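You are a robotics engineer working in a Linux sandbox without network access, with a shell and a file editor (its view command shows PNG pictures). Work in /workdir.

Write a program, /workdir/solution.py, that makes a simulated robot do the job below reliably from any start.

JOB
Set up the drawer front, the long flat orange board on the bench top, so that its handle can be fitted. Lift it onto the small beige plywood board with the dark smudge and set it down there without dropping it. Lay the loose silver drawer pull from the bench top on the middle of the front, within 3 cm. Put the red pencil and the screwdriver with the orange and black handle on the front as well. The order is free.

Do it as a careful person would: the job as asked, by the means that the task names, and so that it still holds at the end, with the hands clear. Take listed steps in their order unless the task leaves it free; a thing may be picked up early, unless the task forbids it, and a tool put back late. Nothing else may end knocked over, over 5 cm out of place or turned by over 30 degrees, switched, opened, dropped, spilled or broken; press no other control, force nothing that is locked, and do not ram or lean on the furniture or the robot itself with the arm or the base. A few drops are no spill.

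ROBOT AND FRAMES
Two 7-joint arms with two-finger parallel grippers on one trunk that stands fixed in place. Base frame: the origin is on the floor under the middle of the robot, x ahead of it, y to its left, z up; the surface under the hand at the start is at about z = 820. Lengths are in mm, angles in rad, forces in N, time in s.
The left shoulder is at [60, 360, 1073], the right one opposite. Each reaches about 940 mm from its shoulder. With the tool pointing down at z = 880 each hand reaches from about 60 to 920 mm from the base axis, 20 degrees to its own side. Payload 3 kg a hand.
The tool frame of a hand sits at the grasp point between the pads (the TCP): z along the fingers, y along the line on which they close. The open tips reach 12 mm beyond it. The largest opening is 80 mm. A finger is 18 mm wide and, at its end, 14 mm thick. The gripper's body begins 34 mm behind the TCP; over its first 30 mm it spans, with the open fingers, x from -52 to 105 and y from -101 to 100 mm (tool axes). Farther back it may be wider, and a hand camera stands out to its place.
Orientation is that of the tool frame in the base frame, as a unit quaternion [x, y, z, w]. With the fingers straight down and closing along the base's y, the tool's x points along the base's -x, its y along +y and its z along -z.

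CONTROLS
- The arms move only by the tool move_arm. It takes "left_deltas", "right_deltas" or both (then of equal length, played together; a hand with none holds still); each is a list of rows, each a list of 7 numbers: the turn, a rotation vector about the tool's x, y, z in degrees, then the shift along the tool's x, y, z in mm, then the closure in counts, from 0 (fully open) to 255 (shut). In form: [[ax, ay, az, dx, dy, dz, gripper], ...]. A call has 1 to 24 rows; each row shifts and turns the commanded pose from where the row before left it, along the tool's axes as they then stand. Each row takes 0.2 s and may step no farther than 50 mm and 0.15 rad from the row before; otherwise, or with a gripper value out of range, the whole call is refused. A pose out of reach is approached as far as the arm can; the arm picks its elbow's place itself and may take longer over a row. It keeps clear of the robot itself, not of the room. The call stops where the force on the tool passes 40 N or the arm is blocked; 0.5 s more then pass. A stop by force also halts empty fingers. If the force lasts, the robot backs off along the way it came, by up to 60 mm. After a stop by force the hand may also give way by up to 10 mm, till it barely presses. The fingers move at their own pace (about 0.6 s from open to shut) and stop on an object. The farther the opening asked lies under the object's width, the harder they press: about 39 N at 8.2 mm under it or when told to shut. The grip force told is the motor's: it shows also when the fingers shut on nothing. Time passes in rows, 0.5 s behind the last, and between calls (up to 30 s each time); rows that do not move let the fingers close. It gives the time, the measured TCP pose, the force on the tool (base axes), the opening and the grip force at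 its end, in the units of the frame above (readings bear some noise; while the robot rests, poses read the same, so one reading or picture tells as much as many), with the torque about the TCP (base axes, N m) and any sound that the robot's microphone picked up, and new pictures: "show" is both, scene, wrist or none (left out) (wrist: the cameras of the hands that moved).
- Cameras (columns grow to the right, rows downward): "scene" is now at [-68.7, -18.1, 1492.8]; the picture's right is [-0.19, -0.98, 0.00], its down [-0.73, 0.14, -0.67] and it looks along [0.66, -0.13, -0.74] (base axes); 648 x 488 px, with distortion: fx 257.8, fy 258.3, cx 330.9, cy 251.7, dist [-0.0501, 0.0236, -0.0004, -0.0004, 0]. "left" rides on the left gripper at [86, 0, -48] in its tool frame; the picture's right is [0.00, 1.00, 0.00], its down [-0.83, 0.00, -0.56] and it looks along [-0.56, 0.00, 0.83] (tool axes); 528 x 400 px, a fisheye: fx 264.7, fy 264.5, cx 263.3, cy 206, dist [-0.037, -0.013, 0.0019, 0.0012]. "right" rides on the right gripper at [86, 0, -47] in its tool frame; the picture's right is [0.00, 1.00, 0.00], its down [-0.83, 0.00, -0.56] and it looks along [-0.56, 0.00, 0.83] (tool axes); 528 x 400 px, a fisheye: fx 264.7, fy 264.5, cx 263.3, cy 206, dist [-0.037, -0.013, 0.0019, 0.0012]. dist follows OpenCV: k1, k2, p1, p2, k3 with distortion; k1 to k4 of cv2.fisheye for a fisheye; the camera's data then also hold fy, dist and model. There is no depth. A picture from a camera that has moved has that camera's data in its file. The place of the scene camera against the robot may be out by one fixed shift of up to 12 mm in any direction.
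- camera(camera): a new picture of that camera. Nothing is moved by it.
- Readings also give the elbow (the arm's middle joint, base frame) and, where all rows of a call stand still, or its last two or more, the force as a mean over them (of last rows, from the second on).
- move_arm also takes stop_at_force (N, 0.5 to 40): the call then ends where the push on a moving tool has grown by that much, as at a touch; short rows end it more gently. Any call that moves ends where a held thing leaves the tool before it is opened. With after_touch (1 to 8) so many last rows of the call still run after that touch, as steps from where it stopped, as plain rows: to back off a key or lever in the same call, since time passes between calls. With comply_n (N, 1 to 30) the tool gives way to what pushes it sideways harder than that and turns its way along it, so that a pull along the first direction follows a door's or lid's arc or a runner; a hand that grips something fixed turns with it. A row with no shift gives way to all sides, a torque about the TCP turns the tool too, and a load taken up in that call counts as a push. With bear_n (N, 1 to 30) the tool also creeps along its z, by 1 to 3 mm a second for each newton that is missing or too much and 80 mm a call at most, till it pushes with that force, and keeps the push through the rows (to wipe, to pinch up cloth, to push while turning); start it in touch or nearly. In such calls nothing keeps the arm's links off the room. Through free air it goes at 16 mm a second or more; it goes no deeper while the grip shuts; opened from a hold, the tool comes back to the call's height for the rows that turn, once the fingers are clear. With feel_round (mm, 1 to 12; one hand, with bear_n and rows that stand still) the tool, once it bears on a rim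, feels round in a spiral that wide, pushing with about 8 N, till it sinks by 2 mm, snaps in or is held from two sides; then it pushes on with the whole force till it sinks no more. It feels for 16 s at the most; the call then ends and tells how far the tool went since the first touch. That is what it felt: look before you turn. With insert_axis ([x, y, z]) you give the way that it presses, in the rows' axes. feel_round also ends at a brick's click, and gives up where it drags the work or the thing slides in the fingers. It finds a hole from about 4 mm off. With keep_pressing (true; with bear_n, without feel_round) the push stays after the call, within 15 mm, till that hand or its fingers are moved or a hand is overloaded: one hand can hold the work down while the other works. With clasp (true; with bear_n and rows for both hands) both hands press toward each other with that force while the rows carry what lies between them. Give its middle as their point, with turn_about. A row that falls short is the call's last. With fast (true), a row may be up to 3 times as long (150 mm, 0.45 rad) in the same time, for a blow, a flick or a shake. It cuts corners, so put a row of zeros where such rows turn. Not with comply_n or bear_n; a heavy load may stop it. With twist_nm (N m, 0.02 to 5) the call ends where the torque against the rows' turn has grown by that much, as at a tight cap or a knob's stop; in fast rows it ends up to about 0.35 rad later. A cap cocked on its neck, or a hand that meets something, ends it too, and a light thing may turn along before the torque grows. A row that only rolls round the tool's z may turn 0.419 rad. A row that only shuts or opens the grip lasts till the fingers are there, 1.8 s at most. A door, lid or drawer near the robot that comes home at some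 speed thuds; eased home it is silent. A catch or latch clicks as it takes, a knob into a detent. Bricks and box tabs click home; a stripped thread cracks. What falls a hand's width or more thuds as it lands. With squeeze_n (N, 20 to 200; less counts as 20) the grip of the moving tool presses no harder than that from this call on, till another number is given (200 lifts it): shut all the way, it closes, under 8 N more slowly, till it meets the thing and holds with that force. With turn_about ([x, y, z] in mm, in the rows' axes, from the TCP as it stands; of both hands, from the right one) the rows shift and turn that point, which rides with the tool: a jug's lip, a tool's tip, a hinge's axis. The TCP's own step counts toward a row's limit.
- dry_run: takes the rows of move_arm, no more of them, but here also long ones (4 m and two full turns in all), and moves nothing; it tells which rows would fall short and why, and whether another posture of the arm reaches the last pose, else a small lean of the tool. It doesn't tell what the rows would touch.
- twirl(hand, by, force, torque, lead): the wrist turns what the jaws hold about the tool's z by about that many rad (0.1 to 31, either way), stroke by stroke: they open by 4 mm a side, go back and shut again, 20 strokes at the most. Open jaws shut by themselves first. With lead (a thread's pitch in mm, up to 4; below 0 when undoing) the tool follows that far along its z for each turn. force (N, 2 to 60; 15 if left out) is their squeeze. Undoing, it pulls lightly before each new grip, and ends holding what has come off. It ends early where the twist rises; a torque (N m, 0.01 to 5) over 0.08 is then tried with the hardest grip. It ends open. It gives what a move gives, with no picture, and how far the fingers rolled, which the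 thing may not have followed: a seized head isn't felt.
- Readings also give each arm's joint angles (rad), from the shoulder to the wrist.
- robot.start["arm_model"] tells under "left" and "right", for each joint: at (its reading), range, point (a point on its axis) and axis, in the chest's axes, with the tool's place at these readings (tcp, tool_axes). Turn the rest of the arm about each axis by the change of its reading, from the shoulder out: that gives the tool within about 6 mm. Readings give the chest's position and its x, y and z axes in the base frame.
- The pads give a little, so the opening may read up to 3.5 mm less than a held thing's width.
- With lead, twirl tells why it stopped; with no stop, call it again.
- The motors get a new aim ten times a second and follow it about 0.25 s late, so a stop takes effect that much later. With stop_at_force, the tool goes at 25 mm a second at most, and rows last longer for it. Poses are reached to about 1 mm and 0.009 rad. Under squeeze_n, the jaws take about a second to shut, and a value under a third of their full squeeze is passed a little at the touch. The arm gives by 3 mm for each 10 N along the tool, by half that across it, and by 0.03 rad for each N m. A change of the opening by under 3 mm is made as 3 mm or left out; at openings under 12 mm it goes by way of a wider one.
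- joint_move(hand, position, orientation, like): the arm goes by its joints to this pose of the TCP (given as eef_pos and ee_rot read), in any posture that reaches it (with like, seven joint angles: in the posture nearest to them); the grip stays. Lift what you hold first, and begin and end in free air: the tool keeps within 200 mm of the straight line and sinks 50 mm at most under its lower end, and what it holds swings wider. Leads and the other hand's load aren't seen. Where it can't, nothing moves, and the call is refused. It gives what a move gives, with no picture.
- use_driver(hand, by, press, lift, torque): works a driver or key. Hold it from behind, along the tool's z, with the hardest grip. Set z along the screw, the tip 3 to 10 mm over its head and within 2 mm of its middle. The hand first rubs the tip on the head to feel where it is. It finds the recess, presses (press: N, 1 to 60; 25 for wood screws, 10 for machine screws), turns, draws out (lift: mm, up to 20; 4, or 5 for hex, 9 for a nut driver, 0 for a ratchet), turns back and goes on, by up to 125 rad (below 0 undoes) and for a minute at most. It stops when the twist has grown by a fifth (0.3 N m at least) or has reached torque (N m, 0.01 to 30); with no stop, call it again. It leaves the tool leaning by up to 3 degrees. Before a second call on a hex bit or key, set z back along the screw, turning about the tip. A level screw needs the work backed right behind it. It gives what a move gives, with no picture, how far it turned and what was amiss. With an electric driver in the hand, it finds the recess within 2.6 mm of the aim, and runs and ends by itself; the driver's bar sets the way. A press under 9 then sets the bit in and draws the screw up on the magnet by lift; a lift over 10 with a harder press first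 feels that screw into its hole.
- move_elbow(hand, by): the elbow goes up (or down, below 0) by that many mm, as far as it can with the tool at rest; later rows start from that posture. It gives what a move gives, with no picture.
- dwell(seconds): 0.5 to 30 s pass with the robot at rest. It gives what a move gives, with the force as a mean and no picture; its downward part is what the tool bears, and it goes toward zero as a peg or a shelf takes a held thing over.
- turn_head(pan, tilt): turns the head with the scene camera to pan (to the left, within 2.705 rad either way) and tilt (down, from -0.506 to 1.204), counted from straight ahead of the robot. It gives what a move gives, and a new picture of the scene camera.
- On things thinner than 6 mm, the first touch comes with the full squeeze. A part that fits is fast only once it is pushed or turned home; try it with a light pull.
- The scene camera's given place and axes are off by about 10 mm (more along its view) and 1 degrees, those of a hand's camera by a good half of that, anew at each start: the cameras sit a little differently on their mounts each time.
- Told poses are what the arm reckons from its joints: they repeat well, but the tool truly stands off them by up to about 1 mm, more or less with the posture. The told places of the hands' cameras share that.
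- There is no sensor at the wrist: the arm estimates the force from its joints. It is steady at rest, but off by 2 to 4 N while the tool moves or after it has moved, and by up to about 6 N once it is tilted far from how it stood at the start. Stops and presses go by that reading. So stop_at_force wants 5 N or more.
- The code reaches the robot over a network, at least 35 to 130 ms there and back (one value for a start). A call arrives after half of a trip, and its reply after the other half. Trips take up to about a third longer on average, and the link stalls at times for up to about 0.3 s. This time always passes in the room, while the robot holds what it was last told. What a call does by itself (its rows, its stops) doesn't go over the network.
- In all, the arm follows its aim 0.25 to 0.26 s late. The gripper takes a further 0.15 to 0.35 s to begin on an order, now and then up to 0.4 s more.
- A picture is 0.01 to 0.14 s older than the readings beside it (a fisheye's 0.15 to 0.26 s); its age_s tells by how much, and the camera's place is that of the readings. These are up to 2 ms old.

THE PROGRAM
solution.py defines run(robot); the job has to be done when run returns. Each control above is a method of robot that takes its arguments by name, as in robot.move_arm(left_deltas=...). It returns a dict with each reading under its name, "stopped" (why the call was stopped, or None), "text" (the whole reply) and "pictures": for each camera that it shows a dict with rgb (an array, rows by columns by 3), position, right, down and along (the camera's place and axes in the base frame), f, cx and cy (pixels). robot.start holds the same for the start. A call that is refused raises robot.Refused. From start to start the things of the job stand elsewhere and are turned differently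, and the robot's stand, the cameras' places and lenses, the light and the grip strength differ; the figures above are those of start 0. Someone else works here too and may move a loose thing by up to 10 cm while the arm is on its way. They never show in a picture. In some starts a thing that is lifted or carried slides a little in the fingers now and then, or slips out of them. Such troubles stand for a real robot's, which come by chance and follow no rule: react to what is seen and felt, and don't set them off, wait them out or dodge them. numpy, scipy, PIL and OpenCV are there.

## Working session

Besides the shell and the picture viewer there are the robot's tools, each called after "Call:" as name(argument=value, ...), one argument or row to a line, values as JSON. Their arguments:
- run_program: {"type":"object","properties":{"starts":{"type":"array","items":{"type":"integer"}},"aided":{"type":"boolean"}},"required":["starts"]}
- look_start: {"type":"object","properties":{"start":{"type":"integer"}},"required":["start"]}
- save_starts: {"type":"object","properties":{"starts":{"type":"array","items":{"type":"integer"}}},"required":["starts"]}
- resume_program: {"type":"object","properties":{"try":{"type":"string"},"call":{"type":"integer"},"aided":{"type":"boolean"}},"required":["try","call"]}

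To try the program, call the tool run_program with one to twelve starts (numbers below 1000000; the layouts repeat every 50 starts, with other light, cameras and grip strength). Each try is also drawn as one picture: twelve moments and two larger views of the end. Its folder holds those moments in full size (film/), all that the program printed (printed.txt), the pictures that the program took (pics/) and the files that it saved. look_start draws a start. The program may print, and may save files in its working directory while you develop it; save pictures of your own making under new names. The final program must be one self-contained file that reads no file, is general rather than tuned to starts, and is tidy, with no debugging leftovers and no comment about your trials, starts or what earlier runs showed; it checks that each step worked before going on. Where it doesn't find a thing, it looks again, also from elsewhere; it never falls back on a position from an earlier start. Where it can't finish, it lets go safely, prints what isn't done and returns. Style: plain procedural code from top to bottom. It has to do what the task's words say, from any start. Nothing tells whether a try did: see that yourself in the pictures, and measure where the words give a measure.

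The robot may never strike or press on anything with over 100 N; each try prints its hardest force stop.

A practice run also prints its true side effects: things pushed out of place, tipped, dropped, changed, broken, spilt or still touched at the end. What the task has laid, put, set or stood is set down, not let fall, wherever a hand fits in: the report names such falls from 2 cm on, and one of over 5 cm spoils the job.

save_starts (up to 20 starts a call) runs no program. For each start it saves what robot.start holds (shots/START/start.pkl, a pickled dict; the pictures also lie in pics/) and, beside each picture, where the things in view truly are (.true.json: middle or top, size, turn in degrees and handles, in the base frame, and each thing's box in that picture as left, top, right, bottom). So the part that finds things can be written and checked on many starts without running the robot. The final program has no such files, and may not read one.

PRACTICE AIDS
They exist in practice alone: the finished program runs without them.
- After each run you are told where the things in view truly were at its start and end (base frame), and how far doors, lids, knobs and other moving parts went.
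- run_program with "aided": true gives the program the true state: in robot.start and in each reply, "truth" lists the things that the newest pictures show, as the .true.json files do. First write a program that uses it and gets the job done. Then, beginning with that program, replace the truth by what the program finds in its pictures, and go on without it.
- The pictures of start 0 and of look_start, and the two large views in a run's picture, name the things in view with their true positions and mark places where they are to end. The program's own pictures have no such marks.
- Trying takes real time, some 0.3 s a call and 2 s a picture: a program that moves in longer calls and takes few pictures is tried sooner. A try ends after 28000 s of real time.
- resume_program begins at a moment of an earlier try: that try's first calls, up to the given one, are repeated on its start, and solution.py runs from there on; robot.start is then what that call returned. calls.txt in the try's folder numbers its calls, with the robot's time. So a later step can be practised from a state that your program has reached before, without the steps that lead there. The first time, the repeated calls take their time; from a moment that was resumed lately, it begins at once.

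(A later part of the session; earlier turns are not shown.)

Call:
run_program(
  starts=[40,41,42,43,44,45,46,47,48,49],
)

```text
start 40: the program ran to its end; ended at 279 s after 138 calls; force stops 0; side effects: none; picture: runs/035_start40/film.png
truly, at the start (base frame, mm): taped drawer front middle [470.0, -330.0, 831.0], turned -90.0 degrees; plywood board middle [528.0, 250.0, 829.0], turned 47.0 degrees; drawer pull middle [746.0, -51.0, 825.0], turned -90.0 degrees; pencil middle [686.0, 155.0, 824.0], turned -85.0 degrees; cross screwdriver middle [779.0, 304.0, 835.0], turned -76.0 degrees
truly, at the end (base frame, mm): taped drawer front middle [526.0, 248.0, 849.0], turned -110.0 degrees; plywood board middle [528.0, 250.0, 829.0], turned 47.0 degrees; drawer pull middle [528.0, 249.0, 866.0], turned -109.0 degrees; pencil middle [468.0, 86.0, 865.0], turned -110.0 degrees; cross screwdriver middle [586.0, 416.0, 876.0], turned 71.0 degrees; drill chuck middle [1058.0, -222.0, 1021.0], turned to 0.0 degrees (shut 0.0, open 360.0); screw tub middle [1110.0, 330.0, 865.0], turned -90.0 degrees
truly, parts that move: drill chuck turns from 0 (shut) to 360 (open) degrees: 0 at the start, 0 to 0 on the way, 0 at the end; first runner screw slides from 0 (shut) to 12 (open) mm: 0 at the start, 0 to 0 on the way, 0 at the end; second runner screw slides from 0 (shut) to 12 (open) mm: 0 at the start, 0 to 0 on the way, 0 at the end; drill battery release button turns from 0 (shut) to 12 (open) degrees: -0 at the start, -0 to -0 on the way, -0 at the end; spare battery release button turns from 0 (shut) to 12 (open) degrees: -0 at the start, -0 to -0 on the way, -0 at the end; drill trigger slides from 0 (shut) to 8 (open) mm: -0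 at the start, -0 to -0 on the way, -0 at the end; direction switch slides from 0 (shut) to 8 (open) mm: 0 at the start, 0 to 0 on the way, 0 at the end
The front is on the plywood with all three things on it.

start 41: the program ran to its end; ended at 270 s after 141 calls; force stops 0; side effects: none; picture: runs/035_start41/film.png
truly, at the start (base frame, mm): taped drawer front middle [420.0, -330.0, 831.0], turned -90.0 degrees; plywood board middle [477.0, 201.0, 829.0], turned -109.0 degrees; drawer pull middle [648.0, -216.0, 825.0], turned -90.0 degrees; pencil middle [636.0, 126.0, 824.0], turned -92.0 degrees; cross screwdriver middle [753.0, 403.0, 835.0], turned 43.0 degrees
truly, at the end (base frame, mm): taped drawer front middle [480.0, 200.0, 849.0], turned -89.0 degrees; plywood board middle [477.0, 201.0, 829.0], turned -109.0 degrees; drawer pull middle [483.0, 199.0, 866.0], turned -89.0 degrees; pencil middle [484.0, 27.0, 865.0], turned -89.0 degrees; cross screwdriver middle [481.0, 375.0, 876.0], turned 91.0 degrees; drill chuck middle [1008.0, -222.0, 1021.0], turned to 0.0 degrees (shut 0.0, open 360.0); screw tub middle [1060.0, 330.0, 865.0], turned -90.0 degrees; drill trigger middle [1079.0, -228.0, 970.0], slid to -0.0 (shut 0.0, open 8.0); drill battery release button middle [1047.0, -226.0, 845.0], turned to -0.0 degrees (shut 0.0, open 12.0); cordless drill middle [1102.0, -230.0, 958.0], turned 175.0 degrees
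truly, parts that move: drill chuck turns from 0 (shut) to 360 (open) degrees: 0 at the start, 0 to 0 on the way, 0 at the end; drill battery release button turns from 0 (shut) to 12 (open) degrees: -0 at the start, -0 to -0 on the way, -0 at the end; drill trigger slides from 0 (shut) to 8 (open) mm: -0 at the start, -0 to -0 on the way, -0 at the end; direction switch slides from 0 (shut) to 8 (open) mm: 0 at the start, 0 to 0 on the way, 0 at the end; second runner screw slides from 0 (shut) to 12 (open) mm: 0 at the start, 0 to 0 on the way, 0 at the end; first runner screw slides from 0 (shut) to 12 (open) mm: 0 at the start, 0 to 0 on the way, 0 at the end
The front is on the plywood with all three things on it.

start 42: the program ran to its end; ended at 294 s after 144 calls; force stops 0; side effects: none; picture: runs/035_start42/film.png
truly, at the start (base frame, mm): taped drawer front middle [528.0, -346.0, 831.0], turned -96.0 degrees; plywood board middle [522.0, 236.0, 829.0], turned -144.0 degrees; drawer pull middle [700.0, 35.0, 825.0], turned -90.0 degrees; pencil middle [703.0, 212.0, 824.0], turned 76.0 degrees; cross screwdriver middle [792.0, 269.0, 835.0], turned -102.0 degrees
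truly, at the end (base frame, mm): taped drawer front middle [525.0, 234.0, 849.0], turned -106.0 degrees; plywood board middle [524.0, 236.0, 829.0], turned -145.0 degrees; drawer pull middle [527.0, 235.0, 866.0], turned -106.0 degrees; pencil middle [474.0, 57.0, 865.0], turned 74.0 degrees; cross screwdriver middle [578.0, 407.0, 876.0], turned -106.0 degrees; drill chuck middle [1058.0, -222.0, 1021.0], turned to 0.0 degrees (shut 0.0, open 360.0); screw tub middle [1110.0, 330.0, 865.0], turned -90.0 degrees
truly, parts that move: first runner screw slides from 0 (shut) to 12 (open) mm: 0 at the start, 0 to 0 on the way, 0 at the end; drill chuck turns from 0 (shut) to 360 (open) degrees: 0 at the start, 0 to 0 on the way, 0 at the end; second runner screw slides from 0 (shut) to 12 (open) mm: 0 at the start, 0 to 0 on the way, 0 at the end; third runner screw slides from 0 (shut) to 12 (open) mm: 0 at the start, 0 to 0 on the way, 0 at the end
The front is on the plywood with all three things on it.

start 43: the program ran to its end; ended at 298 s after 145 calls; force stops 0; side effects: none; picture: runs/035_start43/film.png
truly, at the start (base frame, mm): taped drawer front middle [520.0, -280.0, 831.0], turned -90.0 degrees; plywood board middle [525.0, 300.0, 829.0], turned 107.0 degrees; drawer pull middle [765.0, 10.0, 825.0], turned -90.0 degrees; pencil middle [755.0, 267.0, 824.0], turned -14.0 degrees; cross screwdriver middle [851.0, 447.0, 835.0], turned 86.0 degrees
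truly, at the end (base frame, mm): taped drawer front middle [526.0, 298.0, 849.0], turned -110.0 degrees; plywood board middle [526.0, 300.0, 829.0], turned 106.0 degrees; drawer pull middle [528.0, 301.0, 866.0], turned -110.0 degrees; pencil middle [461.0, 125.0, 865.0], turned 70.0 degrees; cross screwdriver middle [590.0, 464.0, 876.0], turned 100.0 degrees; first runner screw middle [795.0, -440.0, 847.0], slid to 0.0 (shut 0.0, open 12.0)
truly, parts that move: second runner screw slides from 0 (shut) to 12 (open) mm: 0 at the start, 0 to 0 on the way, 0 at the end; drill chuck turns from 0 (shut) to 360 (open) degrees: 0 at the start, 0 to 0 on the way, 0 at the end; first runner screw slides from 0 (shut) to 12 (open) mm: 0 at the start, 0 to 0 on the way, 0 at the end; first nail slides from 0 (shut) to 14 (open) mm: 0 at the start, 0 to 0 on the way, 0 at the end; third runner screw slides from 0 (shut) to 12 (open) mm: 0 at the start, 0 to 0 on the way, 0 at the end; drill battery release button turns from 0 (shut) to 12 (open) degrees: -0 at the start, -0 to -0 on the way, -0 at the end
The front is on the plywood with all three things on it.

start 44: the program ran to its end; ended at 270 s after 140 calls; force stops 0; side effects: none; picture: runs/035_start44/film.png
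truly, at the start (base frame, mm): taped drawer front middle [470.0, -330.0, 831.0], turned -90.0 degrees; plywood board middle [480.0, 150.0, 829.0], turned -90.0 degrees; drawer pull middle [637.0, -113.0, 825.0], turned -90.0 degrees; pencil middle [684.0, 156.0, 824.0], turned 150.0 degrees; cross screwdriver middle [728.0, 353.0, 835.0], turned -106.0 degrees
truly, at the end (base frame, mm): taped drawer front middle [481.0, 147.0, 849.0], turned -90.0 degrees; drawer pull middle [482.0, 151.0, 866.0], turned -90.0 degrees; pencil middle [485.0, -36.0, 865.0], turned 90.0 degrees; cross screwdriver middle [481.0, 324.0, 876.0], turned -119.0 degrees; drill chuck middle [1058.0, -222.0, 1021.0], turned to 0.0 degrees (shut 0.0, open 360.0); screw tub middle [1110.0, 330.0, 865.0], turned -90.0 degrees
truly, parts that move: drill chuck turns from 0 (shut) to 360 (open) degrees: 0 at the start, 0 to 0 on the way, 0 at the end; first runner screw slides from 0 (shut) to 12 (open) mm: 0 at the start, 0 to 0 on the way, 0 at the end; second runner screw slides from 0 (shut) to 12 (open) mm: 0 at the start, 0 to 0 on the way, 0 at the end; third runner screw slides from 0 (shut) to 12 (open) mm: 0 at the start, 0 to 0 on the way, 0 at the end
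The front is on the plywood with all three things on it.

start 45: the program ran to its end; ended at 296 s after 143 calls; force stops 0; side effects: none; picture: runs/035_start45/film.png
truly, at the start (base frame, mm): taped drawer front middle [507.0, -407.0, 831.0], turned -82.0 degrees; plywood board middle [494.0, 163.0, 829.0], turned 73.0 degrees; drawer pull middle [717.0, -121.0, 825.0], turned -90.0 degrees; pencil middle [681.0, 258.0, 824.0], turned -52.0 degrees; cross screwdriver middle [737.0, 407.0, 835.0], turned -25.0 degrees; drill chuck middle [1058.0, -222.0, 1021.0], turned to 0.0 degrees (shut 0.0, open 360.0)
truly, at the end (base frame, mm): taped drawer front middle [496.0, 161.0, 849.0], turned -90.0 degrees; plywood board middle [494.0, 163.0, 829.0], turned 74.0 degrees; drawer pull middle [500.0, 160.0, 866.0], turned -89.0 degrees; pencil middle [495.0, -9.0, 865.0], turned -91.0 degrees; cross screwdriver middle [497.0, 334.0, 876.0], turned 89.0 degrees; side panel middle [745.0, -600.0, 835.0], turned -90.0 degrees
truly, parts that move: drill chuck turns from 0 (shut) to 360 (open) degrees: 0 at the start, 0 to 0 on the way, 0 at the end; first runner screw slides from 0 (shut) to 12 (open) mm: 0 at the start, 0 to 0 on the way, 0 at the end; third runner screw slides from 0 (shut) to 12 (open) mm: 0 at the start, 0 to 0 on the way, 0 at the end; second runner screw slides from 0 (shut) to 12 (open) mm: 0 at the start, 0 to 0 on the way, 0 at the end; drill battery release button turns from 0 (shut) to 12 (open) degrees: -0 at the start, -0 to -0 on the way, -0 at the end; drill trigger slides from 0 (shut) to 8 (open) mm: -0 at the start, -0 to -0 on the way, -0 at the end
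The front is on the plywood with all three things on it.

start 46: the program ran to its end; ended at 271 s after 144 calls; force stops 0; side effects: none; picture: runs/035_start46/film.png
truly, at the start (base frame, mm): taped drawer front middle [567.0, -341.0, 831.0], turned -92.0 degrees; plywood board middle [541.0, 250.0, 829.0], turned -123.0 degrees; drawer pull middle [737.0, -55.0, 825.0], turned -90.0 degrees; pencil middle [758.0, 139.0, 824.0], turned 26.0 degrees; cross screwdriver middle [831.0, 353.0, 835.0], turned -107.0 degrees
truly, at the end (base frame, mm): taped drawer front middle [543.0, 250.0, 849.0], turned -89.0 degrees; plywood board middle [541.0, 250.0, 829.0], turned -122.0 degrees; drawer pull middle [545.0, 250.0, 866.0], turned -89.0 degrees; pencil middle [541.0, 129.0, 865.0], turned 45.0 degrees; cross screwdriver middle [544.0, 427.0, 876.0], turned -89.0 degrees; first runner screw middle [795.0, -440.0, 847.0], slid to 0.0 (shut 0.0, open 12.0)
truly, parts that move: second runner screw slides from 0 (shut) to 12 (open) mm: 0 at the start, 0 to 0 on the way, 0 at the end; drill chuck turns from 0 (shut) to 360 (open) degrees: 0 at the start, 0 to 0 on the way, 0 at the end; first runner screw slides from 0 (shut) to 12 (open) mm: 0 at the start, 0 to 0 on the way, 0 at the end; first nail slides from 0 (shut) to 14 (open) mm: 0 at the start, 0 to 0 on the way, 0 at the end; third runner screw slides from 0 (shut) to 12 (open) mm: 0 at the start, 0 to 0 on the way, 0 at the end; drill battery release button turns from 0 (shut) to 12 (open) degrees: -0 at the start, -0 to -0 on the way, -0 at the end
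The front is on the plywood with all three things on it.

start 47: the program ran to its end; ended at 267 s after 135 calls; force stops 0; side effects: none; picture: runs/035_start47/film.png
truly, at the start (base frame, mm): taped drawer front middle [520.0, -330.0, 831.0], turned -90.0 degrees; plywood board middle [543.0, 195.0, 829.0], turned -5.0 degrees; drawer pull middle [708.0, -201.0, 825.0], turned -90.0 degrees; pencil middle [744.0, 146.0, 824.0], turned -131.0 degrees; cross screwdriver middle [803.0, 306.0, 835.0], turned -35.0 degrees
truly, at the end (base frame, mm): taped drawer front middle [546.0, 194.0, 849.0], turned -89.0 degrees; plywood board middle [543.0, 196.0, 829.0], turned -4.0 degrees; drawer pull middle [549.0, 194.0, 866.0], turned -89.0 degrees; pencil middle [548.0, 46.0, 865.0], turned -120.0 degrees; cross screwdriver middle [546.0, 366.0, 876.0], turned 90.0 degrees
truly, parts that move: drill chuck turns from 0 (shut) to 360 (open) degrees: 0 at the start, 0 to 0 on the way, 0 at the end; first runner screw slides from 0 (shut) to 12 (open) mm: 0 at the start, 0 to 0 on the way, 0 at the end; second runner screw slides from 0 (shut) to 12 (open) mm: 0 at the start, 0 to 0 on the way, 0 at the end; third runner screw slides from 0 (shut) to 12 (open) mm: 0 at the start, 0 to 0 on the way, 0 at the end; drill battery release button turns from 0 (shut) to 12 (open) degrees: -0 at the start, -0 to -0 on the way, -0 at the end
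The front is on the plywood with all three things on it.

start 48: the program ran to its end; ended at 301 s after 142 calls; force stops 0; side effects: none; picture: runs/035_start48/film.png
truly, at the start (base frame, mm): taped drawer front middle [490.0, -329.0, 831.0], turned -92.0 degrees; plywood board middle [472.0, 174.0, 829.0], turned 164.0 degrees; drawer pull middle [641.0, -194.0, 825.0], turned -90.0 degrees; pencil middle [721.0, 225.0, 824.0], turned -67.0 degrees; cross screwdriver middle [803.0, 474.0, 835.0], turned 162.0 degrees; first runner screw middle [695.0, -440.0, 847.0], slid to 0.0 (shut 0.0, open 12.0); drill chuck middle [1008.0, -172.0, 1021.0], turned to 0.0 degrees (shut 0.0, open 360.0); side panel middle [695.0, -550.0, 835.0], turned -90.0 degrees; second runner screw middle [695.0, -570.0, 847.0], slid to 0.0 (shut 0.0, open 12.0); drill trigger middle [1079.0, -178.0, 970.0], slid to -0.0 (shut 0.0, open 8.0)
truly, at the end (base frame, mm): taped drawer front middle [476.0, 173.0, 849.0], turned -90.0 degrees; plywood board middle [472.0, 174.0, 829.0], turned 164.0 degrees; drawer pull middle [479.0, 177.0, 866.0], turned -89.0 degrees; pencil middle [476.0, 1.0, 864.0], turned -90.0 degrees; cross screwdriver middle [476.0, 354.0, 877.0], turned 122.0 degrees; side panel middle [695.0, -550.0, 835.0], turned -90.0 degrees
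truly, parts that move: first runner screw slides from 0 (shut) to 12 (open) mm: 0 at the start, 0 to 0 on the way, 0 at the end; drill chuck turns from 0 (shut) to 360 (open) degrees: 0 at the start, 0 to 0 on the way, 0 at the end; second runner screw slides from 0 (shut) to 12 (open) mm: 0 at the start, 0 to 0 on the way, 0 at the end; drill trigger slides from 0 (shut) to 8 (open) mm: -0 at the start, -0 to -0 on the way, -0 at the end; drill battery release button turns from 0 (shut) to 12 (open) degrees: -0 at the start, -0 to -0 on the way, -0 at the end; first nail slides from 0 (shut) to 14 (open) mm: 0 at the start, 0 to 0 on the way, 0 at the end; third runner screw slides from 0 (shut) to 12 (open) mm: 0 at the start, 0 to 0 on the way, 0 at the end; spare battery release button turns from 0 (shut) to 12 (open) degrees: -0 at the start, -0 to -0 on the way, -0 at the end
The front is on the plywood with all three things on it.

start 49: the program ran to its end; ended at 303 s after 139 calls; force stops 0; side effects: none; picture: runs/035_start49/film.png
truly, at the start (base frame, mm): taped drawer front middle [503.0, -349.0, 831.0], turned -82.0 degrees; plywood board middle [530.0, 140.0, 829.0], turned 93.0 degrees; drawer pull middle [776.0, -209.0, 825.0], turned -90.0 degrees; pencil middle [689.0, 181.0, 824.0], turned -109.0 degrees; cross screwdriver middle [739.0, 406.0, 835.0], turned -48.0 degrees
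truly, at the end (base frame, mm): taped drawer front middle [533.0, 139.0, 849.0], turned -91.0 degrees; plywood board middle [530.0, 140.0, 829.0], turned 93.0 degrees; drawer pull middle [536.0, 138.0, 866.0], turned -90.0 degrees; pencil middle [532.0, -33.0, 865.0], turned -91.0 degrees; cross screwdriver middle [538.0, 313.0, 876.0], turned 88.0 degrees; side panel middle [745.0, -600.0, 835.0], turned -90.0 degrees
truly, parts that move: drill chuck turns from 0 (shut) to 360 (open) degrees: 0 at the start, 0 to 0 on the way, 0 at the end; first runner screw slides from 0 (shut) to 12 (open) mm: 0 at the start, 0 to 0 on the way, 0 at the end; second runner screw slides from 0 (shut) to 12 (open) mm: 0 at the start, 0 to 0 on the way, 0 at the end; drill battery release button turns from 0 (shut) to 12 (open) degrees: -0 at the start, -0 to -0 on the way, -0 at the end; drill trigger slides from 0 (shut) to 8 (open) mm: -0 at the start, -0 to -0 on the way, -0 at the end; spare battery release button turns from 0 (shut) to 12 (open) degrees: -0 at the start, -0 to -0 on the way, -0 at the end
The front is on the plywood with all three things on it.
```

```bash
cd /workdir && mkdir -p v && cp solution.py v/solution_v2_final.py && wc -l solution.py && python3 -m py_compile solution.py && grep -nE "truth|open\(|pickle|imwrite|\.save\(" solution.py; ls -d runs/035_*
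```

```text
1052 solution.py
runs/035_start40
runs/035_start41
runs/035_start42
runs/035_start43
runs/035_start44
runs/035_start45
runs/035_start46
runs/035_start47
runs/035_start48
runs/035_start49
```

View /workdir/runs/035_start43/film.png

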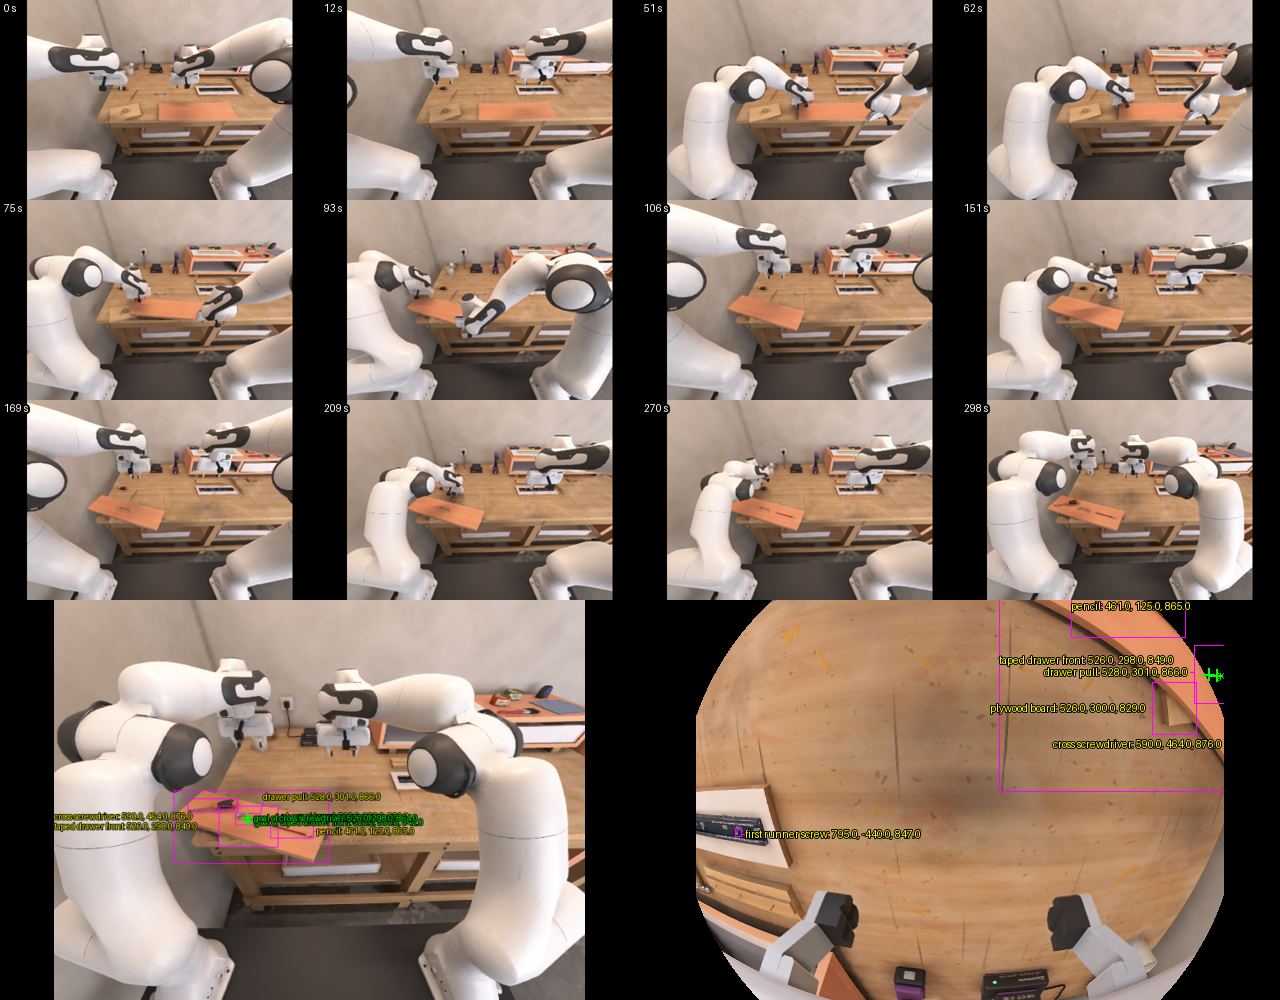

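```bash
cd /workdir && ls runs/035_start43 runs/035_start43/film && python3 - <<'E'
from PIL import Image, ImageDraw
import glob
W,H=420,300
sheet=Image.new('RGB',(W*4,H*3))
for i,s in enumerate(range(40,50)):
    fs=sorted(f for f in glob.glob(f'runs/035_start{s}/film/*') if f.endswith(('.png','.jpg')))
    fs=[f for f in fs if f.split('/')[-1][0].isdigit()] or fs
    im=Image.open(fs[min(11,len(fs)-1)]).convert('RGB')
    w,h=im.size
    im=im.crop((int(w*.17),int(h*.25),int(w*.83),int(h*.87))).resize((W,H),Image.LANCZOS)
    ImageDraw.Draw(im).text((5,5),str(s),fill=(255,255,0))
    sheet.paste(im,((i%4)*W,(i//4)*H))
sheet.save('/tmp/ends_035.png')
E
for s in 40 41 42 43 44 45 46 47 48 49; do echo "== $s: $(tail -n 3 runs/035_start$s/printed.txt | tr '\n' '|')"; done
```

```text
runs/035_start43:
calls.txt
film
film.png
pics
printed.txt
solution.py

runs/035_start43/film:
00_0s.png
01_12s.png
02_51s.png
03_62s.png
04_75s.png
05_93s.png
06_106s.png
07_151s.png
08_169s.png
09_209s.png
10_270s.png
11_298s.png
== 40: The front is on the plywood with all three things on it.|
== 41: The front is on the plywood with all three things on it.|
== 42: The front is on the plywood with all three things on it.|
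== 43: The front is on the plywood with all three things on it.|
== 44: The front is on the plywood with all three things on it.|
== 45: The front is on the plywood with all three things on it.|
== 46: The front is on the plywood with all three things on it.|
== 47: The front is on the plywood with all three things on it.|
== 48: The front is on the plywood with all three things on it.|
== 49: The front is on the plywood with all three things on it.|
```

View /tmp/ends_035.png

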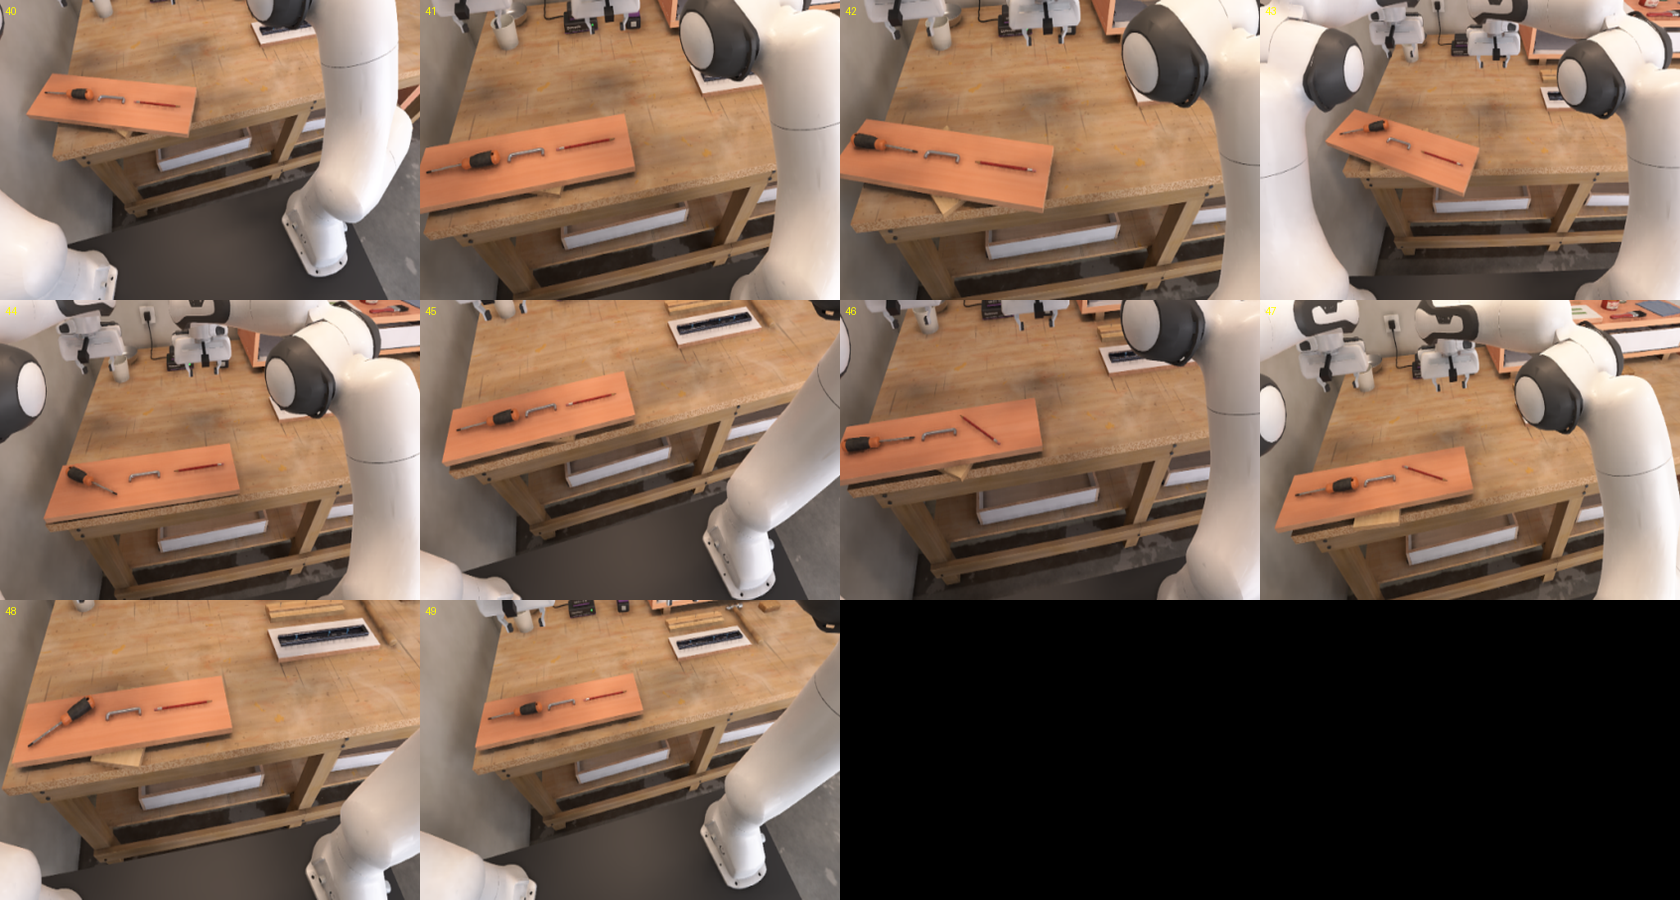

